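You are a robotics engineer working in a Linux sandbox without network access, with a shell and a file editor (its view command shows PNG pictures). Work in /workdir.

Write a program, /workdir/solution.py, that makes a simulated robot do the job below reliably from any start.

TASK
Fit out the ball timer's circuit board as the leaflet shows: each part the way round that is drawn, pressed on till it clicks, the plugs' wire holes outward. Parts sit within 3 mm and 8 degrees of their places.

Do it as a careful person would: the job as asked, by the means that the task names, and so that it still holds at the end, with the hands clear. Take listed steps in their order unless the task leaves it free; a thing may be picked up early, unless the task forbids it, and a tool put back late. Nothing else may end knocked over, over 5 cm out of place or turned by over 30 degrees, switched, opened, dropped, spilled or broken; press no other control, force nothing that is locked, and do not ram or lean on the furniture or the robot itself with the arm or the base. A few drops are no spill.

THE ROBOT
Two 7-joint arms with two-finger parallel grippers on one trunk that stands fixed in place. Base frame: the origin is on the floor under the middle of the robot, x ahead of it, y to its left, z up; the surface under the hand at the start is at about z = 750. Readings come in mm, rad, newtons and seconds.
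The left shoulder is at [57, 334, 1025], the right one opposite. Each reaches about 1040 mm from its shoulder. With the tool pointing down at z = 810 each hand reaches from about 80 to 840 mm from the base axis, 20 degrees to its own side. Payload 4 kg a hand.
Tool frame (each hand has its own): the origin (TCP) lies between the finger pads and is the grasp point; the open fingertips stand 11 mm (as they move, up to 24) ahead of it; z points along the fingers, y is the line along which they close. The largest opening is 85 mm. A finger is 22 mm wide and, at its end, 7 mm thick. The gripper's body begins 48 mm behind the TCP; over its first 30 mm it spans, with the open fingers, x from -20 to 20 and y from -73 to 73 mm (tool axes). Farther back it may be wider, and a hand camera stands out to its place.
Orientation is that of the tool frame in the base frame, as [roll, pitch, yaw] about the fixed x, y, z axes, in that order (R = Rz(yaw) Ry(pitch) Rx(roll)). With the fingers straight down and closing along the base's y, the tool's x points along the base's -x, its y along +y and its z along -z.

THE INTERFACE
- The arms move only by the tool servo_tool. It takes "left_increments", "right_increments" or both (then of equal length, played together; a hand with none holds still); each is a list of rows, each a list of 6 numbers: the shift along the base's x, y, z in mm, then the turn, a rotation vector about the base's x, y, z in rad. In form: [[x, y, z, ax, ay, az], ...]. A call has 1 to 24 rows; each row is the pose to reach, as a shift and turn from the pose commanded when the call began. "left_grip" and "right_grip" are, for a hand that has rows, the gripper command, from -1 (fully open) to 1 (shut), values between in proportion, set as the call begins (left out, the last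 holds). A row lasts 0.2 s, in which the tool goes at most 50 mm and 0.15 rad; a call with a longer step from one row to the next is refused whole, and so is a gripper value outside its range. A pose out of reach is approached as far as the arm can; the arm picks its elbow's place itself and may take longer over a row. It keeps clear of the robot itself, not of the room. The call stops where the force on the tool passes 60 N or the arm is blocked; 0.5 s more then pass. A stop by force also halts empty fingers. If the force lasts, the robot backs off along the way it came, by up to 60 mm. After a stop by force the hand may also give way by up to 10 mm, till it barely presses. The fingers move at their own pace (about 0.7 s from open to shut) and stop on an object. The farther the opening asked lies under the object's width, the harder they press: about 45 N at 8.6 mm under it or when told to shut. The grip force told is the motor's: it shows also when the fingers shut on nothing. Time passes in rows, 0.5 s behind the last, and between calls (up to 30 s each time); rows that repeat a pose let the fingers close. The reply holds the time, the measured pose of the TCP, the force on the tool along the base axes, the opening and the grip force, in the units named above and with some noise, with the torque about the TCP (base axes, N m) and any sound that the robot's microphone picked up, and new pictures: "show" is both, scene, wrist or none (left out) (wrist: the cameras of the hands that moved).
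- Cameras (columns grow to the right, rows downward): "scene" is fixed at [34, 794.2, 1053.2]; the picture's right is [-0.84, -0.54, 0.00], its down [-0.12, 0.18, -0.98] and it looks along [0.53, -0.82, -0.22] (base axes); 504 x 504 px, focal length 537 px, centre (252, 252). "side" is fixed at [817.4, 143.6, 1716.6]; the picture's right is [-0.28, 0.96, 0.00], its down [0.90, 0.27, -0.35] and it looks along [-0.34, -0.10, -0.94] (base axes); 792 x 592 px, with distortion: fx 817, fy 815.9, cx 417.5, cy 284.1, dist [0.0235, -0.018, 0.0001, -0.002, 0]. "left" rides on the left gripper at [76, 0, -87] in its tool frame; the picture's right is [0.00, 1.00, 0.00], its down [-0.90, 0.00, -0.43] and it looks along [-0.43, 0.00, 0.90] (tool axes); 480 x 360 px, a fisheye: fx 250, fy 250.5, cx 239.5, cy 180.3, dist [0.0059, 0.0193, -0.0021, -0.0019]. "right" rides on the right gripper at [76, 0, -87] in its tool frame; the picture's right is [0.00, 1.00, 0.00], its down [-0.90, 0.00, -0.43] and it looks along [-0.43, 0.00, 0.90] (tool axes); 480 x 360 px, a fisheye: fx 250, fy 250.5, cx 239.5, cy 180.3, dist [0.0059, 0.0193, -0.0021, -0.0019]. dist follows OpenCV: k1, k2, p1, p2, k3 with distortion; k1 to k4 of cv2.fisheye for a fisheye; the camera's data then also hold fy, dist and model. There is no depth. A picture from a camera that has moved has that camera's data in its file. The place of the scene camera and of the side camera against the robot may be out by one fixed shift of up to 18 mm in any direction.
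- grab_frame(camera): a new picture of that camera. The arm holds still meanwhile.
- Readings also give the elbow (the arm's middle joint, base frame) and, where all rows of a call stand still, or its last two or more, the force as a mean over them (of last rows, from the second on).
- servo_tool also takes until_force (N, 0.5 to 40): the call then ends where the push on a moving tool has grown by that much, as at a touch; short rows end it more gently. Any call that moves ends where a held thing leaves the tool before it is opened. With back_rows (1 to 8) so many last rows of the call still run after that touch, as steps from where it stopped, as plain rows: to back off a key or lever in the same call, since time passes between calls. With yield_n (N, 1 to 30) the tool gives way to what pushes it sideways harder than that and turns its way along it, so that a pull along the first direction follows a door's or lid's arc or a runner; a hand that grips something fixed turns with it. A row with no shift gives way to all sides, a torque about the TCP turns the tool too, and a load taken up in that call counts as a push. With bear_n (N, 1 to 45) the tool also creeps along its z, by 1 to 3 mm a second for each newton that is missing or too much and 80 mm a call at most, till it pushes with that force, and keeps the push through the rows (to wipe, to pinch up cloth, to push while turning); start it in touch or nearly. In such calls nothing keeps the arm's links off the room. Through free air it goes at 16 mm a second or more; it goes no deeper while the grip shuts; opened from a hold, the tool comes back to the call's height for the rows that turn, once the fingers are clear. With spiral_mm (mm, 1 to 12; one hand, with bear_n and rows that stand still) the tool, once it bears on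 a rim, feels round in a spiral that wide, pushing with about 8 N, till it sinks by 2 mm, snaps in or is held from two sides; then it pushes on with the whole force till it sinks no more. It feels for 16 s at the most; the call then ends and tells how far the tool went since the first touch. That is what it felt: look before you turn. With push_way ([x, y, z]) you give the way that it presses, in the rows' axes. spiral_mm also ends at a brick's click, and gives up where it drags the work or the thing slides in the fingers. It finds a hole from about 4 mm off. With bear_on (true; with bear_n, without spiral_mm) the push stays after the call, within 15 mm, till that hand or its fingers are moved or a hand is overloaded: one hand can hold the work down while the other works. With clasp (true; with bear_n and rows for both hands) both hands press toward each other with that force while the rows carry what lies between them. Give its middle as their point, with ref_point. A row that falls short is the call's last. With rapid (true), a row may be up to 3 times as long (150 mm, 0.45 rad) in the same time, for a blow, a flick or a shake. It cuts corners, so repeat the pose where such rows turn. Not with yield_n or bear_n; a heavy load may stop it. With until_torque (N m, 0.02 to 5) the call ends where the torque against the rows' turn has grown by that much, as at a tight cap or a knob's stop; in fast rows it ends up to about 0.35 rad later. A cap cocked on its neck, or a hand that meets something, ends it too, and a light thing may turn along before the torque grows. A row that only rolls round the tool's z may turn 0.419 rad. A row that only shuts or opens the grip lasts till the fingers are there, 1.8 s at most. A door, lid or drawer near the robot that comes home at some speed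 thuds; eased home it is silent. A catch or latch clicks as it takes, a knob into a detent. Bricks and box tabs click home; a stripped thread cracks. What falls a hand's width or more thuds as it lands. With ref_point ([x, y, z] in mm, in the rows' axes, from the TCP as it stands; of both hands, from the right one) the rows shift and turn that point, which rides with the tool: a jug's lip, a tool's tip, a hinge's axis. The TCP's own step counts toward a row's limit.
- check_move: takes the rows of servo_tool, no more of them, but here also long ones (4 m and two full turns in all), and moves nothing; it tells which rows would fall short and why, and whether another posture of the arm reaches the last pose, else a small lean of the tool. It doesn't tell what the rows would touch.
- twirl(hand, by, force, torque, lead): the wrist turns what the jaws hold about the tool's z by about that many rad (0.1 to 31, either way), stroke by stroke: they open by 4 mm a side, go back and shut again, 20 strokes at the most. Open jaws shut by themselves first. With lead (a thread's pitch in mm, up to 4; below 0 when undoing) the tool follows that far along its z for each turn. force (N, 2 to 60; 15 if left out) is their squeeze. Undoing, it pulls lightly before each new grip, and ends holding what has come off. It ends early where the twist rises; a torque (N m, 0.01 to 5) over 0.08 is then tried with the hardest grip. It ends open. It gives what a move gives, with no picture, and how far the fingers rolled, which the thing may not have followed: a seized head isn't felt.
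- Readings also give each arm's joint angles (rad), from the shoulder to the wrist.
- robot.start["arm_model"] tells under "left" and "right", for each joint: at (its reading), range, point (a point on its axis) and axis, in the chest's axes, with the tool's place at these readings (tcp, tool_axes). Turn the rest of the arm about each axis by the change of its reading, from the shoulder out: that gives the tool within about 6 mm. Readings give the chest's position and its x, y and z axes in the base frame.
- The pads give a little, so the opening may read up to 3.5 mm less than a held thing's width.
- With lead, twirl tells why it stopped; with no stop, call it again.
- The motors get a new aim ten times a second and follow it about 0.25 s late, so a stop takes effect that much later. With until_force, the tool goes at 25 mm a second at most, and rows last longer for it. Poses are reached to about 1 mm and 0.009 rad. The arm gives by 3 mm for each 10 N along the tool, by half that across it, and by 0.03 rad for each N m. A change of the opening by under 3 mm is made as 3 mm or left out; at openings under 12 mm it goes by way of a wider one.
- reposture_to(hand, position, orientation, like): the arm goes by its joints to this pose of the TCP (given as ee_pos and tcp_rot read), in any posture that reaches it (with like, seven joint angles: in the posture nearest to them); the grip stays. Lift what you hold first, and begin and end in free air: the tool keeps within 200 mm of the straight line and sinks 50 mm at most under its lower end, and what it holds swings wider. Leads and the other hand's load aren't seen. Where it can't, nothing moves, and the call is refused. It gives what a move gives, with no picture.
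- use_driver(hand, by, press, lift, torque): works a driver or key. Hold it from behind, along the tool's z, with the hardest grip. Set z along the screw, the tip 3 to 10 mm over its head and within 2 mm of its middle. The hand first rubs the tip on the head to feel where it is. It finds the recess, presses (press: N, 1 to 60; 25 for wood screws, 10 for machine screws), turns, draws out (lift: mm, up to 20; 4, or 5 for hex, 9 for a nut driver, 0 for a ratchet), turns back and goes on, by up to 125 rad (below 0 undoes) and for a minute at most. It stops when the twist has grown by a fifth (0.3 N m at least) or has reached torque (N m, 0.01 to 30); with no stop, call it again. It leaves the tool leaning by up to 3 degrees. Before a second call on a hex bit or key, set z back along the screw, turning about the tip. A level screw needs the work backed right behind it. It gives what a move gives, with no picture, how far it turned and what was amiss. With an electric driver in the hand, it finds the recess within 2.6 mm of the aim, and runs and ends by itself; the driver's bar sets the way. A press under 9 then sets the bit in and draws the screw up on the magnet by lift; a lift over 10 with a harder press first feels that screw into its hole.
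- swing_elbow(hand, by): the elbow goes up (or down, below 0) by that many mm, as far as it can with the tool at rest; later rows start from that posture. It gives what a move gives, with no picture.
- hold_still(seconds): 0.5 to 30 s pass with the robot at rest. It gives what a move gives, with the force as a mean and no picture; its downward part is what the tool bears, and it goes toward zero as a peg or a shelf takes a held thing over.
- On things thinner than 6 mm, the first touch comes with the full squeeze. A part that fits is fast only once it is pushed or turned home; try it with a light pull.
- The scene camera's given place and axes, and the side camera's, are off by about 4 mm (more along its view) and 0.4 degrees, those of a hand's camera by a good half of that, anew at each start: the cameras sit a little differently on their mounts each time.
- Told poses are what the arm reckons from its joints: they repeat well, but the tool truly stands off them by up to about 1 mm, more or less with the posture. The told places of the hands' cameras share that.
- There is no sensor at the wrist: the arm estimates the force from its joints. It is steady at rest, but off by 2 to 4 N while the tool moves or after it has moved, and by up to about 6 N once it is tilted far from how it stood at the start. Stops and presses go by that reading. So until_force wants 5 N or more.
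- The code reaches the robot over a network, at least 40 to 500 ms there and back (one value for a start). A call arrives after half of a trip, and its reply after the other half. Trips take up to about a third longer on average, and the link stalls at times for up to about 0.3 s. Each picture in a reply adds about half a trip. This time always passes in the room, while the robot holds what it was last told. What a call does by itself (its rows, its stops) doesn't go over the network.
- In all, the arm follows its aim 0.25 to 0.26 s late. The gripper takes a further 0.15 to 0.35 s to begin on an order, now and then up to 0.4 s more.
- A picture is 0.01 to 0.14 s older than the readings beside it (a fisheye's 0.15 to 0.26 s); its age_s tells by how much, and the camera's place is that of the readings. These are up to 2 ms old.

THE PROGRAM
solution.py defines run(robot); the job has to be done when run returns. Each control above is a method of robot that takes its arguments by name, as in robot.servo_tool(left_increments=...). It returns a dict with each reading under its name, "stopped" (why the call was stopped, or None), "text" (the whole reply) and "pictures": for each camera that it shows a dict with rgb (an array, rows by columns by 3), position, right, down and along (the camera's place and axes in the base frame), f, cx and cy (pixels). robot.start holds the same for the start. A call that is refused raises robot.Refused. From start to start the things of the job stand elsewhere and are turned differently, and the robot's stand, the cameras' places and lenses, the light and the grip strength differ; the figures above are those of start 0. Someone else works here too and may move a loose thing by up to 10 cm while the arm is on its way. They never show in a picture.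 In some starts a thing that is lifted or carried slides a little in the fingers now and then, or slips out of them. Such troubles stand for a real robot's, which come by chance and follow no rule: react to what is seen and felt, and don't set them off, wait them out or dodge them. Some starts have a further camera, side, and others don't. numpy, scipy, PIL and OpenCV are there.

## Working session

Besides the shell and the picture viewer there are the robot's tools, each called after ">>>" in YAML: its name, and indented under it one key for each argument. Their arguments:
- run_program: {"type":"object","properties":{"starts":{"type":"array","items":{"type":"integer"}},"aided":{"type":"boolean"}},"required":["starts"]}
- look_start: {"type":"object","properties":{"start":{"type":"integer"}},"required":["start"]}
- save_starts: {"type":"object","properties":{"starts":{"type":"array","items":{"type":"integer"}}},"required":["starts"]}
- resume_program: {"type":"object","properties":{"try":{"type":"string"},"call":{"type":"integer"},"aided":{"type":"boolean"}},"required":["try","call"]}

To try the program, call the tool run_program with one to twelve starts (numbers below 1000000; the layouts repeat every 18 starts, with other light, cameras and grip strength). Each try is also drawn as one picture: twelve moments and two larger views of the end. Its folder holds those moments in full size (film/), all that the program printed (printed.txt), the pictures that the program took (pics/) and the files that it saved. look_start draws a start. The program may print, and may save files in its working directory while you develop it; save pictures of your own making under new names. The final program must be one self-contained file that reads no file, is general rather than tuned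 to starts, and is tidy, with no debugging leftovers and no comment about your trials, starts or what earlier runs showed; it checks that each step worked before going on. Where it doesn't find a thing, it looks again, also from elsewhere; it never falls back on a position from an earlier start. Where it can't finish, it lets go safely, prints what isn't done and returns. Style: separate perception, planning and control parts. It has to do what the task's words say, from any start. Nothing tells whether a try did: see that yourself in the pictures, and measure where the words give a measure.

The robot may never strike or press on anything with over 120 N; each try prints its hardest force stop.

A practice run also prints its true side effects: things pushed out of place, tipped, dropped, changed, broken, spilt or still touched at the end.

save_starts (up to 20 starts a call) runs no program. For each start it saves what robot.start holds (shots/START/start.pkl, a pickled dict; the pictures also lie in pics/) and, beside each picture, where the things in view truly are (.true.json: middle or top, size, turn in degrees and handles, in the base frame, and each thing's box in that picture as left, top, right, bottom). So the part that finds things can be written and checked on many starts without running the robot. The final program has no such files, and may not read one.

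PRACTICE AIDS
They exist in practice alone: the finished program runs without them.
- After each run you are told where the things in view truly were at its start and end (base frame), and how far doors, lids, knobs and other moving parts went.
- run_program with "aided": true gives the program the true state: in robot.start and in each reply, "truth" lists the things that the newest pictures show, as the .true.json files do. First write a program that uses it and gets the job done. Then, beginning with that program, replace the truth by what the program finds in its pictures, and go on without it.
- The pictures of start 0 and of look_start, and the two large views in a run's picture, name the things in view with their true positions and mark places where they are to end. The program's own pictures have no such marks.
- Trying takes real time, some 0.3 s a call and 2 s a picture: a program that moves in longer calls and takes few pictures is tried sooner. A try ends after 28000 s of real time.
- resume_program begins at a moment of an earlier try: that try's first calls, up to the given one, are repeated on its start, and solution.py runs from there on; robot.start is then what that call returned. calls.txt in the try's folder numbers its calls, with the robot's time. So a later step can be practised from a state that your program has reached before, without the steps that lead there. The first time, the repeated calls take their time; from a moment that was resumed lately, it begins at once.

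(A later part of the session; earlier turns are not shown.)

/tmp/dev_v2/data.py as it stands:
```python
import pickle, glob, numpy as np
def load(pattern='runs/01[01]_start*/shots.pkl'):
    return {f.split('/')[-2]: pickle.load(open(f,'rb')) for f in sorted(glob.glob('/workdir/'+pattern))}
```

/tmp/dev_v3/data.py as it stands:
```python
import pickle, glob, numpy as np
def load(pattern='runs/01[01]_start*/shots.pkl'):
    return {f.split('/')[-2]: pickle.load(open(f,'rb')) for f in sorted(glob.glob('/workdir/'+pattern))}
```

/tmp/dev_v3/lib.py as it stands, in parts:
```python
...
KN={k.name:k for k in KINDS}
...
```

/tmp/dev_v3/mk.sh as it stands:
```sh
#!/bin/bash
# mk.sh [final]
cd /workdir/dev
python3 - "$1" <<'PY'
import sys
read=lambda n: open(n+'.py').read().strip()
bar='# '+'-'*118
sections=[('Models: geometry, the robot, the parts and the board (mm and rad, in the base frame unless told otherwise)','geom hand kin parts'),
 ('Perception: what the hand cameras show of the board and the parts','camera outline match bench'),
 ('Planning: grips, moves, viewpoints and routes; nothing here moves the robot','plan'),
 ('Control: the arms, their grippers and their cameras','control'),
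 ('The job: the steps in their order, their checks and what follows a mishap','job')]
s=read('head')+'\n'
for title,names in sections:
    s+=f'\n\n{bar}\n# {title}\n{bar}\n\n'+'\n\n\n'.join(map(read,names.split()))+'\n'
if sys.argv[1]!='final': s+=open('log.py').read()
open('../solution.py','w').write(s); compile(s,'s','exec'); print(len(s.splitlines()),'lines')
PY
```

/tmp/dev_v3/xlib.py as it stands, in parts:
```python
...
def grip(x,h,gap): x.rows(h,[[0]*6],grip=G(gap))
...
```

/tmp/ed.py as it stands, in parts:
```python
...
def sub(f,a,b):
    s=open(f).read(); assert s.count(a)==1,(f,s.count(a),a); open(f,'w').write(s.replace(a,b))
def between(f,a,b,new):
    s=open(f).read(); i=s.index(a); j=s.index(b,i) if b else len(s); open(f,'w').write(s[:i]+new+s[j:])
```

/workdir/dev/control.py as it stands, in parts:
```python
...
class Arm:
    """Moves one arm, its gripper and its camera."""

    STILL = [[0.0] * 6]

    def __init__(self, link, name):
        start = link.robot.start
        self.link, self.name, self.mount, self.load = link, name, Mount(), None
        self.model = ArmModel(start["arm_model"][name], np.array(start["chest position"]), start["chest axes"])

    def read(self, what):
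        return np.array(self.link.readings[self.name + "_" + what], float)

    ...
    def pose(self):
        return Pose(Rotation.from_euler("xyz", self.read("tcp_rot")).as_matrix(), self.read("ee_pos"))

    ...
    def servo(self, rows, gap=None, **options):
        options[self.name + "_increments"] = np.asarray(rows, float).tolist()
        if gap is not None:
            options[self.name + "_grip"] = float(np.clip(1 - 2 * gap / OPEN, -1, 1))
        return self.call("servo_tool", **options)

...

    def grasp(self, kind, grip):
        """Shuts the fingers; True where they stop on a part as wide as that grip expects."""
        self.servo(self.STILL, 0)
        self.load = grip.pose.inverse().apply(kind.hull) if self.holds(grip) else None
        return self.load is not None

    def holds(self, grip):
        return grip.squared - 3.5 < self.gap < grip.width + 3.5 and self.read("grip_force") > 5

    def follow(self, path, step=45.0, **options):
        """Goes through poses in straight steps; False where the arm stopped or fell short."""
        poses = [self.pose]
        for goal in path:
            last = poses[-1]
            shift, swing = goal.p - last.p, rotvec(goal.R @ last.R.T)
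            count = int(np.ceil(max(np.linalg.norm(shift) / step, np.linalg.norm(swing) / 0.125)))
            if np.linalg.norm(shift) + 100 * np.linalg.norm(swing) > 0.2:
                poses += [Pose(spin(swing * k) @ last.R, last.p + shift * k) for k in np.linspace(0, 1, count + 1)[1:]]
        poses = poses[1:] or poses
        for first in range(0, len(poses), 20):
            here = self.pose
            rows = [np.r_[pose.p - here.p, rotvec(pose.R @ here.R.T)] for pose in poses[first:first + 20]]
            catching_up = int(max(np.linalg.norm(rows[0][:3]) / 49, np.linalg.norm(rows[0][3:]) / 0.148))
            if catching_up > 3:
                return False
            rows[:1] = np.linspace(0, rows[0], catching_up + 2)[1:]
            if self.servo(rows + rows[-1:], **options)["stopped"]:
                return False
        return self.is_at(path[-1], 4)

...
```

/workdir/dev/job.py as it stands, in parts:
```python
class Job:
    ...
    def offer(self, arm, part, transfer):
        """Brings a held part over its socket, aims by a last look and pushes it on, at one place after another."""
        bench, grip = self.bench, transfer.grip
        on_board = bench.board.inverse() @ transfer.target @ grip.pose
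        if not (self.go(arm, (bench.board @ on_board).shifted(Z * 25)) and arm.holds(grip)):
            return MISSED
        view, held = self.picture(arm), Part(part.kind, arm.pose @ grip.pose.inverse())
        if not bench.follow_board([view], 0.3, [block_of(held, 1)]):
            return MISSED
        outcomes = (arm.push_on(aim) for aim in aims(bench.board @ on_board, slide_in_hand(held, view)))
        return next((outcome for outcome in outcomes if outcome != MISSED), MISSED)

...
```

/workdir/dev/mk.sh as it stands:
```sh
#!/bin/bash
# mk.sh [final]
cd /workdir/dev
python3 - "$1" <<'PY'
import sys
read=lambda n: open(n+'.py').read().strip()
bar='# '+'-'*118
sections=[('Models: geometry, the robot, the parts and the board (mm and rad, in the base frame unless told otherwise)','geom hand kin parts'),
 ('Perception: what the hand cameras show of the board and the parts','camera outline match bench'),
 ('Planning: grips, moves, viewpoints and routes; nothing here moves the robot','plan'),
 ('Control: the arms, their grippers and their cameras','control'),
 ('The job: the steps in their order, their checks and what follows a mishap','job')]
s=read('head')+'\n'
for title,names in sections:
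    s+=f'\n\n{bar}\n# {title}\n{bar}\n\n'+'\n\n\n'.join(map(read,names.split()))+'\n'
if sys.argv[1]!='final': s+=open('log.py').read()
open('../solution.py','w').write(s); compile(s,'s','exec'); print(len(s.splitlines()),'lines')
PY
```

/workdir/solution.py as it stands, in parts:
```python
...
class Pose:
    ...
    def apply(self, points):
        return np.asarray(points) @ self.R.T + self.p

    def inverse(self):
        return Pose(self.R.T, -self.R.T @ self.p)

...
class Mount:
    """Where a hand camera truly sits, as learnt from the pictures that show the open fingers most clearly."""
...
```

>>> run_program:
  starts: [56,59,62,63,64,66,69,71]
  aided: true

```text
start 56: the program ran to its end; ended at 1062 s after 514 calls; force stops 0; side effects: none; picture: runs/025_start56/film.png
truly, at the start (base frame, mm): display module middle [622.0, 140.0, 765.0], turned -25.0 degrees; controller module middle [572.0, -179.0, 764.0], turned 37.0 degrees; relay middle [731.0, -371.0, 765.0], turned -26.0 degrees; relay middle [539.0, -117.0, 765.0], turned -51.0 degrees; red lamp middle [570.0, -135.0, 763.0], turned -99.0 degrees; green lamp middle [578.0, -251.0, 763.0], turned -34.0 degrees; buzzer middle [727.0, 66.0, 763.0], turned -24.0 degrees; speed knob middle [557.0, 152.0, 765.0], turned 141.0 degrees; yellow button cap middle [640.0, 45.0, 762.0], turned 35.0 degrees; white button cap middle [751.0, 216.0, 756.0], turned 156.0 degrees; terminal plug middle [546.0, -367.0, 764.0], turned -43.0 degrees; terminal plug middle [656.0, -356.0, 764.0], turned 19.0 degrees; grey work board middle [640.0, -140.0, 753.0], turned -90.0 degrees; timer circuit board middle [690.0, -140.0, 770.0], turned -90.0 degrees; ball timer leaflet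 middle [872.0, -170.0, 883.0], turned -90.0 degrees; ctrl key middle [865.0, 340.0, 854.0], slid to -0.0 (shut 0.0, open 2.0)
truly, at the end (base frame, mm): display module middle [726.0, -88.0, 786.0], turned -90.0 degrees; controller module middle [688.0, -88.0, 785.0], turned -90.0 degrees; relay middle [726.0, -180.0, 785.0], turned -90.0 degrees; relay middle [690.0, -180.0, 785.0], turned -89.0 degrees; red lamp middle [726.0, -142.0, 787.0], turned -69.0 degrees; green lamp middle [690.0, -142.0, 787.0], turned -54.0 degrees; buzzer middle [653.0, -182.0, 783.0], turned 14.0 degrees; speed knob middle [653.0, -142.0, 786.0], turned 18.0 degrees; yellow button cap middle [653.0, -70.0, 782.0], turned 180.0 degrees; white button cap middle [653.0, -104.0, 782.0], turned -179.0 degrees; terminal plug middle [678.0, -218.0, 784.0], turned -90.0 degrees; terminal plug middle [720.0, -218.0, 784.0], turned -90.0 degrees; cardboard sheet middle [620.0, 582.0, 751.0], turned -82.0 degrees
truly, parts that move: ctrl key slides from 0 (shut) to 2 (open) mm: -0 at the start, -0 to -0 on the way, -0 at the end; fn key slides from 0 (shut) to 2 (open) mm: -0 at the start, -0 to -0 on the way, -0 at the end; alt key slides from 0 (shut) to 2 (open) mm: -0 at the start, -0 to -0 on the way, -0 at the end; left shift key slides from 0 (shut) to 2 (open) mm: -0 at the start, -0 to -0 on the way, -0 at the end; carrying handle turns from 0 (shut) to 90 (open) degrees: 0 at the start, 0 to 0 on the way, 0 at the end; X key slides from 0 (shut) to 2 (open) mm: -0 at the start, -0 to -0 on the way, -0 at the end; space key slides from 0 (shut) to 2 (open) mm: -0 at the start, -0 to -0 on the way, -0 at the end; left arrow key slides from 0 (shut) to 2 (open) mm: -0 at the start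, -0 to -0 on the way, -0 at the end
All parts are fitted.

start 59: the program ran to its end; ended at 991 s after 462 calls; force stops 0; side effects: none; picture: runs/025_start59/film.png
truly, at the start (base frame, mm): display module middle [605.0, 299.0, 765.0], turned -27.0 degrees; controller module middle [632.0, -183.0, 764.0], turned 83.0 degrees; relay middle [701.0, -142.0, 765.0], turned -75.0 degrees; relay middle [646.0, -1.0, 765.0], turned -1.0 degrees; red lamp middle [713.0, 285.0, 763.0], turned -16.0 degrees; green lamp middle [771.0, -339.0, 756.0], turned -81.0 degrees; buzzer middle [619.0, 54.0, 763.0], turned -153.0 degrees; speed knob middle [640.0, 239.0, 765.0], turned 61.0 degrees; yellow button cap middle [603.0, 137.0, 762.0], turned -94.0 degrees; white button cap middle [664.0, 162.0, 762.0], turned 72.0 degrees; terminal plug middle [569.0, -213.0, 764.0], turned -25.0 degrees; terminal plug middle [599.0, -47.0, 764.0], turned -158.0 degrees; grey work board middle [690.0, 10.0, 753.0], turned -90.0 degrees; timer circuit board middle [740.0, 10.0, 770.0], turned -90.0 degrees
truly, at the end (base frame, mm): display module middle [777.0, 62.0, 786.0], turned -91.0 degrees; controller module middle [739.0, 62.0, 784.0], turned -90.0 degrees; relay middle [776.0, -30.0, 785.0], turned -90.0 degrees; relay middle [740.0, -30.0, 785.0], turned -91.0 degrees; red lamp middle [776.0, 8.0, 787.0], turned -104.0 degrees; green lamp middle [740.0, 8.0, 787.0], turned 74.0 degrees; buzzer middle [703.0, -32.0, 783.0], turned -11.0 degrees; speed knob middle [703.0, 8.0, 786.0], turned 157.0 degrees; yellow button cap middle [704.0, 80.0, 782.0], turned 0.0 degrees; white button cap middle [704.0, 46.0, 782.0], turned 0.0 degrees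; terminal plug middle [728.0, -68.0, 784.0], turned -91.0 degrees; terminal plug middle [770.0, -68.0, 784.0], turned -90.0 degrees
truly, parts that move: ctrl key slides from 0 (shut) to 2 (open) mm: -0 at the start, -0 to -0 on the way, -0 at the end; fn key slides from 0 (shut) to 2 (open) mm: -0 at the start, -0 to -0 on the way, -0 at the end; alt key slides from 0 (shut) to 2 (open) mm: -0 at the start, -0 to -0 on the way, -0 at the end; left shift key slides from 0 (shut) to 2 (open) mm: -0 at the start, -0 to -0 on the way, -0 at the end; carrying handle turns from 0 (shut) to 90 (open) degrees: 0 at the start, 0 to 0 on the way, 0 at the end
All parts are fitted.

start 62: the program ran to its end; ended at 1886 s after 886 calls; force stops 0; side effects: none; picture: runs/025_start62/film.png
truly, at the start (base frame, mm): display module middle [735.0, 78.0, 765.0], turned 55.0 degrees; controller module middle [640.0, -401.0, 764.0], turned 101.0 degrees; relay middle [672.0, -165.0, 765.0], turned -101.0 degrees; relay middle [696.0, -98.0, 765.0], turned -30.0 degrees; red lamp middle [732.0, 282.0, 756.0], turned -17.0 degrees; green lamp middle [684.0, -247.0, 763.0], turned 6.0 degrees; buzzer middle [788.0, 277.0, 756.0], turned 63.0 degrees; speed knob middle [650.0, 32.0, 765.0], turned -100.0 degrees; yellow button cap middle [654.0, -121.0, 762.0], turned 28.0 degrees; white button cap middle [678.0, 223.0, 762.0], turned -154.0 degrees; terminal plug middle [709.0, -410.0, 764.0], turned 96.0 degrees; terminal plug middle [762.0, -401.0, 764.0], turned -109.0 degrees; grey work board middle [740.0, -90.0, 753.0], turned -90.0 degrees
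truly, at the end (base frame, mm): display module middle [826.0, -38.0, 786.0], turned -89.0 degrees; controller module middle [788.0, -37.0, 784.0], turned -90.0 degrees; relay middle [826.0, -130.0, 785.0], turned -90.0 degrees; relay middle [790.0, -130.0, 785.0], turned -90.0 degrees; red lamp middle [826.0, -92.0, 787.0], turned 155.0 degrees; green lamp middle [790.0, -92.0, 787.0], turned -178.0 degrees; buzzer middle [753.0, -132.0, 783.0], turned 7.0 degrees; speed knob middle [753.0, -92.0, 786.0], turned 0.0 degrees; yellow button cap middle [753.0, -20.0, 782.0], turned 0.0 degrees; white button cap middle [753.0, -54.0, 782.0], turned -90.0 degrees; terminal plug middle [778.0, -168.0, 784.0], turned -90.0 degrees; terminal plug middle [820.0, -168.0, 784.0], turned -91.0 degrees
truly, parts that move: ctrl key slides from 0 (shut) to 2 (open) mm: -0 at the start, -0 to -0 on the way, -0 at the end; fn key slides from 0 (shut) to 2 (open) mm: -0 at the start, -0 to -0 on the way, -0 at the end; alt key slides from 0 (shut) to 2 (open) mm: -0 at the start, -0 to -0 on the way, -0 at the end; left shift key slides from 0 (shut) to 2 (open) mm: -0 at the start, -0 to -0 on the way, -0 at the end; carrying handle turns from 0 (shut) to 90 (open) degrees: 0 at the start, 0 to 0 on the way, 0 at the end
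All parts are fitted.

start 63: the program ran to its end; ended at 915 s after 459 calls; force stops 0; side effects: none; picture: runs/025_start63/film.png
truly, at the start (base frame, mm): display module middle [603.0, 152.0, 765.0], turned -14.0 degrees; controller module middle [623.0, 72.0, 764.0], turned 139.0 degrees; relay middle [633.0, -165.0, 765.0], turned 88.0 degrees; relay middle [748.0, -276.0, 765.0], turned 42.0 degrees; red lamp middle [644.0, 9.0, 763.0], turned -50.0 degrees; green lamp middle [633.0, -111.0, 763.0], turned -61.0 degrees; buzzer middle [739.0, 221.0, 763.0], turned -30.0 degrees; speed knob middle [632.0, 246.0, 765.0], turned 3.0 degrees; yellow button cap middle [660.0, 282.0, 762.0], turned -109.0 degrees; white button cap middle [744.0, 133.0, 762.0], turned 28.0 degrees; terminal plug middle [783.0, -227.0, 764.0], turned -154.0 degrees; terminal plug middle [603.0, -12.0, 764.0], turned -179.0 degrees; grey work board middle [690.0, 10.0, 753.0], turned -90.0 degrees; timer circuit board middle [740.0, 10.0, 770.0], turned -90.0 degrees
truly, at the end (base frame, mm): display module middle [776.0, 62.0, 786.0], turned -90.0 degrees; controller module middle [738.0, 62.0, 785.0], turned -90.0 degrees; relay middle [740.0, -30.0, 785.0], turned -90.0 degrees; relay middle [776.0, -30.0, 785.0], turned -89.0 degrees; red lamp middle [776.0, 8.0, 787.0], turned -144.0 degrees; green lamp middle [740.0, 8.0, 787.0], turned 137.0 degrees; buzzer middle [703.0, -32.0, 783.0], turned 35.0 degrees; speed knob middle [703.0, 8.0, 786.0], turned 118.0 degrees; yellow button cap middle [703.0, 80.0, 782.0], turned 1.0 degrees; white button cap middle [703.0, 46.0, 782.0], turned 90.0 degrees; terminal plug middle [770.0, -68.0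, 784.0], turned -90.0 degrees; terminal plug middle [728.0, -68.0, 784.0], turned -90.0 degrees
truly, parts that move: ctrl key slides from 0 (shut) to 2 (open) mm: -0 at the start, -0 to -0 on the way, -0 at the end; fn key slides from 0 (shut) to 2 (open) mm: -0 at the start, -0 to -0 on the way, -0 at the end; alt key slides from 0 (shut) to 2 (open) mm: -0 at the start, -0 to -0 on the way, -0 at the end; left shift key slides from 0 (shut) to 2 (open) mm: -0 at the start, -0 to -0 on the way, -0 at the end; carrying handle turns from 0 (shut) to 90 (open) degrees: 0 at the start, 0 to 0 on the way, 0 at the end
All parts are fitted.

start 64: the program ran to its end; ended at 966 s after 442 calls; force stops 0; side effects: none; picture: runs/025_start64/film.png
truly, at the start (base frame, mm): display module middle [639.0, 297.0, 765.0], turned -17.0 degrees; controller module middle [577.0, 22.0, 764.0], turned 36.0 degrees; relay middle [734.0, -150.0, 765.0], turned -91.0 degrees; relay middle [587.0, -203.0, 765.0], turned 100.0 degrees; red lamp middle [626.0, 262.0, 763.0], turned 34.0 degrees; green lamp middle [637.0, 73.0, 763.0], turned -101.0 degrees; buzzer middle [598.0, 112.0, 763.0], turned 120.0 degrees; speed knob middle [609.0, 219.0, 765.0], turned -19.0 degrees; yellow button cap middle [786.0, 144.0, 762.0], turned 155.0 degrees; white button cap middle [715.0, 301.0, 762.0], turned -69.0 degrees; terminal plug middle [733.0, -311.0, 764.0], turned 55.0 degrees; terminal plug middle [566.0, -139.0, 764.0], turned 146.0 degrees; grey work board middle [690.0, 10.0, 753.0], turned -90.0 degrees; timer circuit board middle [740.0, 10.0, 770.0], turned -90.0 degrees
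truly, at the end (base frame, mm): display module middle [776.0, 62.0, 786.0], turned -91.0 degrees; controller module middle [738.0, 62.0, 785.0], turned -90.0 degrees; relay middle [776.0, -30.0, 785.0], turned -90.0 degrees; relay middle [740.0, -30.0, 785.0], turned -90.0 degrees; red lamp middle [776.0, 8.0, 787.0], turned -176.0 degrees; green lamp middle [740.0, 8.0, 787.0], turned 73.0 degrees; buzzer middle [703.0, -32.0, 783.0], turned -90.0 degrees; speed knob middle [703.0, 8.0, 786.0], turned 112.0 degrees; yellow button cap middle [703.0, 80.0, 782.0], turned -180.0 degrees; white button cap middle [703.0, 46.0, 782.0], turned 90.0 degrees; terminal plug middle [770.0, -68.0, 784.0], turned -90.0 degrees; terminal plug middle [728.0, -68.0, 784.0], turned -90.0 degrees
truly, parts that move: carrying handle turns from 0 (shut) to 90 (open) degrees: 0 at the start, 0 to 0 on the way, 0 at the end; ctrl key slides from 0 (shut) to 2 (open) mm: -0 at the start, -0 to -0 on the way, -0 at the end; fn key slides from 0 (shut) to 2 (open) mm: -0 at the start, -0 to -0 on the way, -0 at the end; alt key slides from 0 (shut) to 2 (open) mm: -0 at the start, -0 to -0 on the way, -0 at the end; left shift key slides from 0 (shut) to 2 (open) mm: -0 at the start, -0 to -0 on the way, -0 at the end; caps key slides from 0 (shut) to 2 (open) mm: -0 at the start, -0 to -0 on the way, -0 at the end; 3 key slides from 0 (shut) to 2 (open) mm: -0 at the start, -0 to -0 on the way, -0 at the end
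All parts are fitted.

start 66: the program ran to its end; ended at 1137 s after 491 calls; force stops 0; side effects: none; picture: runs/025_start66/film.png
truly, at the start (base frame, mm): display module middle [609.0, 225.0, 765.0], turned -2.0 degrees; controller module middle [626.0, -54.0, 764.0], turned 151.0 degrees; relay middle [745.0, -272.0, 765.0], turned -157.0 degrees; relay middle [661.0, -225.0, 765.0], turned -38.0 degrees; red lamp middle [651.0, 349.0, 763.0], turned -62.0 degrees; green lamp middle [574.0, -155.0, 763.0], turned 102.0 degrees; buzzer middle [581.0, 269.0, 763.0], turned -41.0 degrees; speed knob middle [705.0, 380.0, 765.0], turned 70.0 degrees; yellow button cap middle [641.0, 96.0, 762.0], turned 78.0 degrees; white button cap middle [781.0, 280.0, 762.0], turned -58.0 degrees; terminal plug middle [568.0, 65.0, 764.0], turned -54.0 degrees; terminal plug middle [601.0, -295.0, 758.0], turned -161.0 degrees; grey work board middle [690.0, 60.0, 753.0], turned -90.0 degrees; timer circuit board middle [740.0, 60.0, 770.0], turned -90.0 degrees; ball timer leaflet middle [922.0, 30.0, 883.0], turned -90.0 degrees
truly, at the end (base frame, mm): display module middle [776.0, 112.0, 786.0], turned -89.0 degrees; controller module middle [738.0, 112.0, 784.0], turned -89.0 degrees; relay middle [740.0, 20.0, 785.0], turned -90.0 degrees; relay middle [776.0, 20.0, 785.0], turned -90.0 degrees; red lamp middle [776.0, 58.0, 787.0], turned 71.0 degrees; green lamp middle [740.0, 58.0, 787.0], turned -100.0 degrees; buzzer middle [703.0, 18.0, 783.0], turned 92.0 degrees; speed knob middle [703.0, 58.0, 786.0], turned 88.0 degrees; yellow button cap middle [703.0, 130.0, 782.0], turned -90.0 degrees; white button cap middle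 [703.0, 96.0, 782.0], turned -90.0 degrees; terminal plug middle [770.0, -18.0, 785.0], turned -90.0 degrees; terminal plug middle [728.0, -18.0, 784.0], turned -90.0 degrees
truly, parts that move: carrying handle turns from 0 (shut) to 90 (open) degrees: 0 at the start, 0 to 0 on the way, 0 at the end; ctrl key slides from 0 (shut) to 2 (open) mm: -0 at the start, -0 to -0 on the way, -0 at the end; fn key slides from 0 (shut) to 2 (open) mm: -0 at the start, -0 to -0 on the way, -0 at the end; alt key slides from 0 (shut) to 2 (open) mm: -0 at the start, -0 to -0 on the way, -0 at the end; left shift key slides from 0 (shut) to 2 (open) mm: -0 at the start, -0 to -0 on the way, -0 at the end
All parts are fitted.

start 69: the program ran to its end; ended at 1508 s after 638 calls; force stops 0; side effects: none; picture: runs/025_start69/film.png
truly, at the start (base frame, mm): display module middle [545.0, 48.0, 765.0], turned -143.0 degrees; controller module middle [636.0, -319.0, 764.0], turned 45.0 degrees; relay middle [539.0, -344.0, 765.0], turned -168.0 degrees; relay middle [569.0, -12.0, 765.0], turned 139.0 degrees; red lamp middle [762.0, 170.0, 763.0], turned 13.0 degrees; green lamp middle [707.0, 110.0, 763.0], turned -128.0 degrees; buzzer middle [568.0, -116.0, 763.0], turned -53.0 degrees; speed knob middle [560.0, 133.0, 765.0], turned -34.0 degrees; yellow button cap middle [620.0, 314.0, 755.0], turned 101.0 degrees; white button cap middle [583.0, 246.0, 762.0], turned -148.0 degrees; terminal plug middle [542.0, -243.0, 764.0], turned -43.0 degrees; terminal plug middle [718.0, -313.0, 764.0], turned 24.0 degrees; grey work board middle [640.0, -40.0, 753.0], turned -90.0 degrees; timer circuit board middle [690.0, -40.0, 770.0], turned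 -90.0 degrees
truly, at the end (base frame, mm): display module middle [727.0, 12.0, 786.0], turned -90.0 degrees; controller module middle [689.0, 12.0, 784.0], turned -90.0 degrees; relay middle [691.0, -80.0, 785.0], turned -90.0 degrees; relay middle [727.0, -80.0, 785.0], turned -89.0 degrees; red lamp middle [727.0, -42.0, 787.0], turned -105.0 degrees; green lamp middle [691.0, -42.0, 787.0], turned -125.0 degrees; buzzer middle [654.0, -82.0, 783.0], turned 146.0 degrees; speed knob middle [654.0, -42.0, 786.0], turned 87.0 degrees; yellow button cap middle [654.0, 30.0, 782.0], turned -90.0 degrees; white button cap middle [654.0, -4.0, 783.0], turned 0.0 degrees; terminal plug middle [679.0, -118.0, 784.0], turned -91.0 degrees; terminal plug middle [721.0, -118.0, 784.0], turned -90.0 degrees; cardboard sheet middle [620.0, 682.0, 751.0], turned -82.0 degrees
truly, parts that move: space key slides from 0 (shut) to 2 (open) mm: -0 at the start, -0 to -0 on the way, -0 at the end; carrying handle turns from 0 (shut) to 90 (open) degrees: 0 at the start, 0 to 0 on the way, 0 at the end; V key slides from 0 (shut) to 2 (open) mm: -0 at the start, -0 to -0 on the way, -0 at the end; ctrl key slides from 0 (shut) to 2 (open) mm: -0 at the start, -0 to -0 on the way, -0 at the end; fn key slides from 0 (shut) to 2 (open) mm: -0 at the start, -0 to -0 on the way, -0 at the end; alt key slides from 0 (shut) to 2 (open) mm: -0 at the start, -0 to -0 on the way, -0 at the end; left shift key slides from 0 (shut) to 2 (open) mm: -0 at the start, -0 to -0 on the way, -0 at the end; caps key slides from 0 (shut) to 2 (open) mm: -0 at the start, -0 to -0 on the way, -0 at the end
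All parts are fitted.

start 71: the program ran to its end; ended at 954 s after 440 calls; force stops 0; side effects: none; picture: runs/025_start71/film.png
truly, at the start (base frame, mm): display module middle [649.0, 160.0, 765.0], turned 78.0 degrees; controller module middle [661.0, -321.0, 764.0], turned 60.0 degrees; relay middle [594.0, 32.0, 765.0], turned -133.0 degrees; relay middle [698.0, -228.0, 765.0], turned 176.0 degrees; red lamp middle [639.0, 42.0, 763.0], turned -3.0 degrees; green lamp middle [579.0, -217.0, 763.0], turned 13.0 degrees; buzzer middle [571.0, 239.0, 763.0], turned 52.0 degrees; speed knob middle [647.0, -74.0, 765.0], turned -85.0 degrees; yellow button cap middle [587.0, 187.0, 762.0], turned -19.0 degrees; white button cap middle [723.0, 182.0, 762.0], turned 131.0 degrees; terminal plug middle [756.0, -279.0, 764.0], turned 3.0 degrees; terminal plug middle [747.0, -148.0, 764.0], turned -159.0 degrees; grey work board middle [690.0, 10.0, 753.0], turned -90.0 degrees; timer circuit board middle [740.0, 10.0, 770.0], turned -90.0 degrees; ctrl key middle [915.0, 490.0, 854.0], slid to -0.0 (shut 0.0, open 2.0); fn key middle [927.0, 473.0, 854.0], slid to -0.0 (shut 0.0, open 2.0)
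truly, at the end (base frame, mm): display module middle [776.0, 62.0, 786.0], turned -90.0 degrees; controller module middle [738.0, 62.0, 784.0], turned -90.0 degrees; relay middle [740.0, -30.0, 785.0], turned -89.0 degrees; relay middle [776.0, -30.0, 785.0], turned -90.0 degrees; red lamp middle [776.0, 8.0, 787.0], turned -127.0 degrees; green lamp middle [740.0, 8.0, 787.0], turned -124.0 degrees; buzzer middle [703.0, -32.0, 783.0], turned -173.0 degrees; speed knob middle [703.0, 8.0, 786.0], turned -89.0 degrees; yellow button cap middle [703.0, 80.0, 782.0], turned -180.0 degrees; white button cap middle [703.0, 46.0, 782.0], turned 0.0 degrees; terminal plug middle [770.0, -68.0, 784.0], turned -89.0 degrees; terminal plug middle [728.0, -68.0, 784.0], turned -90.0 degrees
truly, parts that move: ctrl key slides from 0 (shut) to 2 (open) mm: -0 at the start, -0 to -0 on the way, -0 at the end; fn key slides from 0 (shut) to 2 (open) mm: -0 at the start, -0 to -0 on the way, -0 at the end; left shift key slides from 0 (shut) to 2 (open) mm: -0 at the start, -0 to -0 on the way, -0 at the end; carrying handle turns from 0 (shut) to 90 (open) degrees: 0 at the start, 0 to 0 on the way, 0 at the end; alt key slides from 0 (shut) to 2 (open) mm: -0 at the start, -0 to -0 on the way, -0 at the end
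All parts are fitted.
```

```bash
cd /workdir/runs; for r in 025_*; do echo "## $r drops $(grep -c 'DROPPED' $r/log.txt) searches $(grep -c SEARCH $r/log.txt) minboard $(grep -o 'board 0\.[0-9]*' $r/log.txt | sort | sed -n 2p) $(grep -o 'buz [-0-9.]*' $r/log.txt)"; grep -E "STOP|FAILED|NONE|TOP|False|NOT THERE" $r/log.txt | grep -v "left the tool" | cut -c1-130; done
```

```text
## 025_start56 drops 0 searches 0 minboard board 0.77 buz 0.04
## 025_start59 drops 0 searches 0 minboard board 0.68 buz 0.07
## 025_start62 drops 0 searches 0 minboard board 0.61 buz 0.04
173    pick #13 False q -0.38 moved [5.8 1.5]
173    PICK FAILED gap 85.3
193   NOT THERE [-210 -135 -7.5] 0.44 LIES [-147 -97 -5.7]t0
266    home c98 False z [6.9 6.1 6.8] Fz 8 13 4 side 3 tilt 1 xy [-0.5 1.9] rot 0.5
277    home c105 False z [7.5 7.5 7.7] Fz 8 15 6 side 3 tilt 1 xy [0.1 0.1] rot 0.2
## 025_start63 drops 0 searches 0 minboard board 0.78 buz 0.05
## 025_start64 drops 0 searches 0 minboard board 0.64 buz 0.03
## 025_start66 drops 0 searches 1 minboard board 0.71 buz 0.08
## 025_start69 drops 1 searches 1 minboard board 0.73 buz 0.08
975    home c401 False z [2.9 2.8 2.9 2.8 2.8 3.1] Fz 6 13 18 24 29 2 side 4 tilt 3 xy [-3.3 -1.6] rot 1.0
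999    TOP c414 False z [-5.9 -5.9 -5.9 -6.0 -6.0 -6.0 -5.9] Fz 10 17 26 33 41 4 3 side 3 tilt 0 xy [-4.3 -2.4] rot 0.7
1010   NOT THERE [43.4 -35.3 9.0] 1.00 LIES [81 -112 -9.3]t90
## 025_start71 drops 0 searches 0 minboard board 0.84 buz 0.05
```

```bash
cd /workdir/runs; awk '$1>=205 && $1<=300' 025_start62/log.txt | cut -c1-140; echo;  awk '$1>=880 && $1<=1012' 025_start69/log.txt | cut -c1-140; grep -c "board 0\.[0-5]" 025_*/log.txt | tr '\n' ' '; grep -E "board 0\.[0-6]" 025_start62/log.txt | head
```

```text
207   ident #17 n2 q 0.38 m 112 err [-0.0 0.6 -1.8] t0/0 y-1
207   plan c79 R seat lean 30>30 w50+16 cost 2.0 cover 0.36
245    pick #18 True q 0.42 moved [0.8 0.8]
257    board 0.86 yaw -89.9 err [0.1 -1.8 -2.5]
257    seat #19 slide [0.0 0.0 0.0] was err [0.0 0.5 -0.8] t0/0 y-1
266    home c98 False z [6.9 6.1 6.8] Fz 8 13 4 side 3 tilt 1 xy [-0.5 1.9] rot 0.5
277    home c105 False z [7.5 7.5 7.7] Fz 8 15 6 side 3 tilt 1 xy [0.1 0.1] rot 0.2
291    home c115 True z [7.7 5.9 3.8 1.3 1.3 1.3] Fz 8 12 20 25 6 4 side 4 tilt 1 xy [2.2 2.0] rot 0.8
294 == CONTROLLER

880    touch 0.3 gap 36.4
892    board 0.98 yaw -90.3 err [0.9 -1.3 1.1]
892    seat #54 slide [0.4 0.0 0.3] was err [-0.1 -0.2 1.7] t0/0 y0
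906    home c371 True z [6.5 4.6 0.8 0.9] Fz 8 12 20 5 side 3 tilt 1 xy [-0.6 0.3] rot 0.7
910 == BUZZER
930   ident #56 n2 q 0.76 m 29 err [0.1 0.0 0.3] t0/0 y0
930   plan c381 R seat lean 0>0 w16+16 cost 0.7 cover 0.77
938    pick #57 True q 0.74 moved [-0.2 -0.8]
956    board 0.96 yaw -89.9 err [0.2 0.1 0.3]
956    seat #58 slide [-4.7 0.0 -3.3] was err [0.3 0.3 -54] t0/1 y0
975    home c401 False z [2.9 2.8 2.9 2.8 2.8 3.1] Fz 6 13 18 24 29 2 side 4 tilt 3 xy [-3.3 -1.6] rot 1.0
999    TOP c414 False z [-5.9 -5.9 -5.9 -6.0 -6.0 -6.0 -5.9] Fz 10 17 26 33 41 4 3 side 3 tilt 0 xy [-4.3 -2.4] rot 0.7
1010   ident #60 n2 q 0.03 m 2 err [89 28.4 31.8] t118/90 y0
1010   NOT THERE [43.4 -35.3 9.0] 1.00 LIES [81 -112 -9.3]t90
1010   SEARCH
025_start56/log.txt:1 025_start59/log.txt:1 025_start62/log.txt:0 025_start63/log.txt:1 025_start64/log.txt:1 025_start66/log.txt:1 025_start69/log.txt:1 025_start71/log.txt:1 22    board 0.61 yaw 90.1 err [-0.3 2.0 2.8]
1798    board 0.69 yaw -89.9 err [0.3 1.2 0.1]
1878    board 0.60 yaw -90.0 err [0.4 0.8 -1.3]
```

```bash
cd /workdir/dev; cat > /tmp/v1.py <<'E'
import sys; sys.path.insert(0,'/workdir/dev')
from lib import *
S=pickle.load(open(sys.argv[1],'rb')); ims=[]
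for k in eval(sys.argv[2]):
    s=S[k]; ims.append(s['rgb']); h=s['hand']; print(k,s['read'][h+'_ee_pos'],s['read'][h+'_finger_gap'],s.get('expect',[0,0])[1],[(t['centre'],t['tilt']) for t in s['truth'] or [] if t['name']==sys.argv[3]])
cv2.imwrite('/tmp/v.png',cv2.resize(np.hstack(ims),None,fx=1.4,fy=1.4)[...,::-1])
E
python3 /tmp/v1.py ../runs/025_start69/shots.pkl '[54,58]' buzzer; sed -n '385,402p' ../runs/025_start69/calls.txt | cut -c1-170
```

```text
54 [650.7, -39.8, 829.4] 19.6 [652.88 -42.18 810.72] [([568.0, -116.0, 763.0], 0)]
58 [653.3, -83.7, 829.1] 12.8 [653.26 -83.69 809.33] [([653.0, -84.0, 863.0], 1)]
385 940.1 s servo_tool
386 942.5 s servo_tool
387 944.5 s servo_tool
388 946.2 s servo_tool
389 948.1 s servo_tool
390 953.2 s servo_tool
391 956.2 s servo_tool
392 956.6 s grab_frame
393 958.8 s servo_tool
394 960.1 s servo_tool
395 963.1 s servo_tool
396 965.1 s servo_tool
397 967.0 s servo_tool
398 968.9 s servo_tool
399 970.8 s servo_tool
400 972.7 s servo_tool
401 974.7 s servo_tool
402 976.1 s servo_tool
```

View /tmp/v.png

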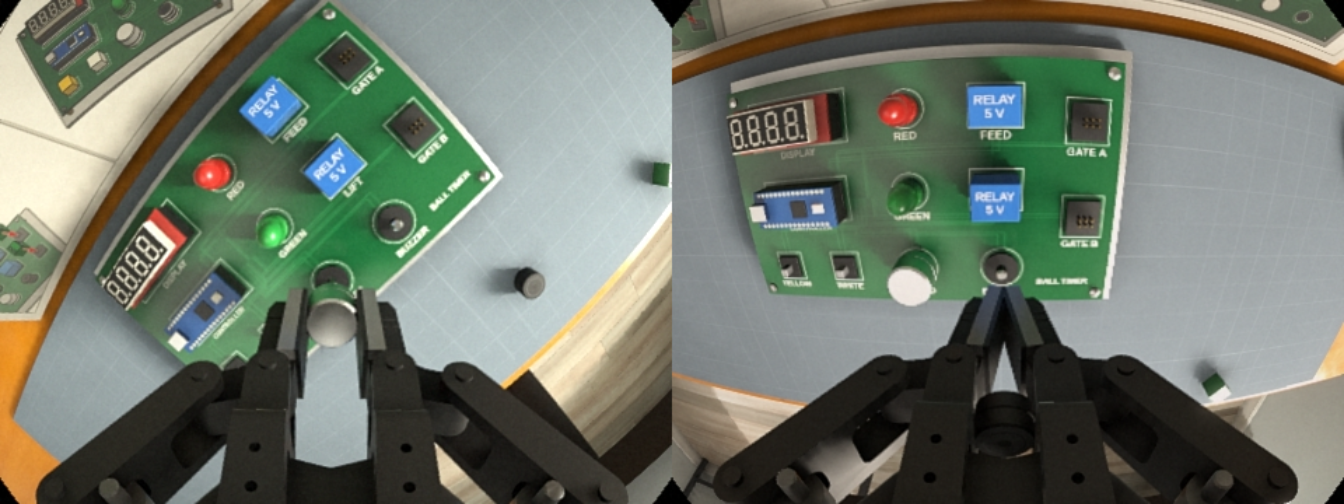

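```bash
cd /workdir/dev; cat > /tmp/v2.py <<'E'
import sys; sys.path.insert(0,'/workdir/dev')
from lib import *
from collections import defaultdict
D=defaultdict(list)
for f in sorted(glob.glob('/workdir/runs/02[2-5]_*/shots.pkl')):
    for s in pickle.load(open(f,'rb')):
        if s['tag']=='seat' and 'kind' in s:
            k=KN[s['kind']]; g=s['read'][s['hand']+'_finger_gap']; w=k.size[np.abs(k.size[:2]-g).argmin()]
            D[k.name].append(round(g-w,1))
for k,v in D.items(): v=np.sort(v); print(k,len(v),v[:3],v[-2:])
E
python3 /tmp/v2.py
```

```text
display 19 [-0.1 -0.1 -0.1] [0.1 0.2]
controller 20 [-0.3 -0.2 -0.2] [0.2 0.2]
relay 40 [-0.3 -0.3 -0.3] [0.3 0.3]
red lamp 19 [-0.3 -0.2 -0.2] [0.3 0.3]
green lamp 20 [-0.7 -0.3 -0.3] [0.3 0.3]
speed knob 20 [-0.9 -0.8 -0.8] [0.  0.1]
buzzer 21 [-3.2 -0.9 -0.5] [0.1 0.3]
yellow button cap 21 [-0.3 -0.3 -0.2] [0.3 0.3]
white button cap 20 [-0.3 -0.3 -0.3] [0.3 0.5]
terminal plug 39 [-0.3 -0.3 -0.3] [0.3 0.3]
```

```bash
cat > /tmp/e.py <<'E'
exec(open('/tmp/ed.py').read())
between('control.py','    def grasp(','    def follow(','''    def grasp(self, kind, grip):
        """Shuts the fingers; True where they stop on a part as wide as that grip expects."""
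        self.servo(self.STILL, 0)
        if grip.squared - 3.5 < self.gap < grip.width + 3.5 and self.read("grip_force") > 5:
            self.load, self.load_gap = grip.pose.inverse().apply(kind.hull), self.gap
        return self.load is not None

    def holds_as_gripped(self):
        return abs(self.gap - self.load_gap) < 1.5

''')
sub('control.py','''        self.link, self.name, self.mount, self.load = link, name, Mount(), None
''','''        self.link, self.name, self.mount = link, name, Mount()
        self.load, self.load_gap = None, 0.0
''')
sub('control.py','''"""Moves one arm, its gripper and its camera."""''','''"""Moves one arm, its gripper and its camera; `load` holds the corners of a carried part in the tool frame."""''')
sub('job.py','arm.holds(grip)','arm.holds_as_gripped()')
E
python3 /tmp/e.py; cd /workdir/dev; ./mk.sh final; cp ../solution.py /workdir/dev/final_v1.txt; awk 'length>120' ../solution.py | wc -l; grep -nE "#|truth|open\(|print|import" ../solution.py | cut -c1-130; sed -n '/^class Job/,$p' ../solution.py | sed -n '60,135p'
```

```text
1801 lines
0
3:The hand cameras find the board by its printed outlines, and the parts by matching their shapes. The parts are taken in
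8:import functools
9:import itertools
10:from dataclasses import dataclass, field, replace
12:import cv2
13:import numpy as np
14:from scipy.spatial import ConvexHull
15:from scipy.spatial.transform import Rotation
18:# ----------------------------------------------------------------------------------------------------------------------
19:# Models: geometry, the robot, the parts and the board (mm and rad, in the base frame unless told otherwise)
20:# ----------------------------------------------------------------------------------------------------------------------
364:# ----------------------------------------------------------------------------------------------------------------------
365:# Perception: what the hand cameras show of the board and the parts
366:# ----------------------------------------------------------------------------------------------------------------------
593:CLEAR, FAINT = 0.3, 0.12  # shares of a full match at which a part is believed, and at which it is worth a try
678:        """How much the sides that face the camera speak for a pose by their print, screws and holes."""
1054:# ----------------------------------------------------------------------------------------------------------------------
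1055:# Planning: grips, moves, viewpoints and routes; nothing here moves the robot
1056:# ----------------------------------------------------------------------------------------------------------------------
1356:# ----------------------------------------------------------------------------------------------------------------------
1357:# Control: the arms, their grippers and their cameras
1358:# ----------------------------------------------------------------------------------------------------------------------
1550:# ----------------------------------------------------------------------------------------------------------------------
1551:# The job: the steps in their order, their checks and what follows a mishap
1552:# ----------------------------------------------------------------------------------------------------------------------
1784:                print(f"The {arm.name} hand could not be taken clear: {refusal}")
1789:            print(f"Not done: the {socket.kind.name} at {socket.label}.")
1791:            print("All parts are fitted.")
1799:        print(f"The work was broken off: {error!r}")
                place = self.bench.frame.apply([-arm.model.side * (aside + 30 * (round_ % 3)), back, height])
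                if self.go(arm, camera_at(place, 25)):
                    shots.append((arm, self.picture(arm)))
        views = [view.correct(arm.mount.place) for arm, view in shots]
        if not self.bench.follow_board(views, 4):
            self.bench.board = self.locate_board() or self.bench.board
        return views

    def look_over_board(self):
        places = self.bench.board.apply([[-50, 0, 0], [50, 0, 0]])
        return [view for place in places for view in self.look_twice(self.nearer_arm(place), place)]

    def search(self, kind, round_):
        """Looks for a part that has gone missing, all over the mat and from close by on the board."""
        bench, views = self.bench, self.survey(round_) + self.look_over_board()
        bench.update(views, bench.PARTS_AREA, matches_on_board(bench, views, bench.PARTS_AREA, kind, FAINT))

    def check_board(self):
        """Strikes off the sockets whose part has clicked in but doesn't show there any more."""
        bench, views = self.bench, self.look_over_board()
        if bench.follow_board(views, 2):
            bare = Bench(bench.board)
            views = [bare.prepare(view) for view in views]
            bench.filled = [socket for socket in bench.filled
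                            if not shows_empty(views, socket.kind, bench.seat(socket))]

    def inspect(self, part, mishap):
        """Looks at a part and its neighbours from close by, from more sides while in doubt; None if it isn't there.

        After a mishap it may lie any way up, and on the board."""
        bench, kind, place = self.bench, part.kind, part.pose.p
        arm, area = self.nearer_arm(place), bench.area_round(place, 65)
        bar = FAINT if part.quality < CLEAR and bench.on_board(place) else CLEAR
        views = self.look_twice(arm, place)
        bench.loose.remove(part)
        if not views:
            return None
        bench.update(views, area, matches_on_board(bench, views, area, kind, CLEAR) if mishap else ())
        near = [other for other in bench.candidates(kind) if np.linalg.norm((other.pose.p - place)[:2]) < 25]
        if not near and not bench.on_board(place):
            return None
        bench.loose = [other for other in bench.loose if other not in near[:1]]
        part = identify(kind, views, near[0].pose.p if near else place, bench)
        side = max(part.pose.R.T, key=lambda axis: np.hypot(axis[0], axis[1]))
        for azimuth in np.arctan2(side[1], side[0]) + QUARTER * np.array([0, 2, 1, 3]):
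            as_expected = not mishap and part.pose.R[2, 2] > 0.9
            if part.quality > bar and part.margin < self.SURE / (1 + as_expected):
                views += self.look(arm, part.pose.p, azimuth, 48)
                part = identify(kind, views, part.pose.p, bench)
        if part.quality < bar:
            return None
        bench.loose.append(part)
        return part

    def pick(self, arm, part, transfer):
        """Takes a part up after a last look at it; False, with the hand open and raised, where that fails."""
        grip, goal = transfer.grip, transfer.source @ transfer.grip.pose
        if not self.go(arm, goal.shifted(Z * HOVER)):
            return False
        if not (self.bench.on_board(part.pose.p) or still_there(part, self.picture(arm))):
            return False
        arm.open_to(transfer.opening)
        met = arm.touch_down(goal, 0)
        if met is None or met < 3:
            if met is not None:
                arm.lift(0.8)
            if not arm.grasp(part.kind, grip):
                arm.open_to(transfer.opening)
        arm.lift(HOVER)
        return arm.load is not None

    def put_down(self, arm, part, target, grip):
        """Sets a held part on the mat and lets go of it."""
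        goal = target @ grip.pose
        if not self.go(arm, goal.shifted(Z * 25)):
            goal = Pose(arm.pose.R, np.r_[arm.pose.p[:2], goal.p[2]])
```

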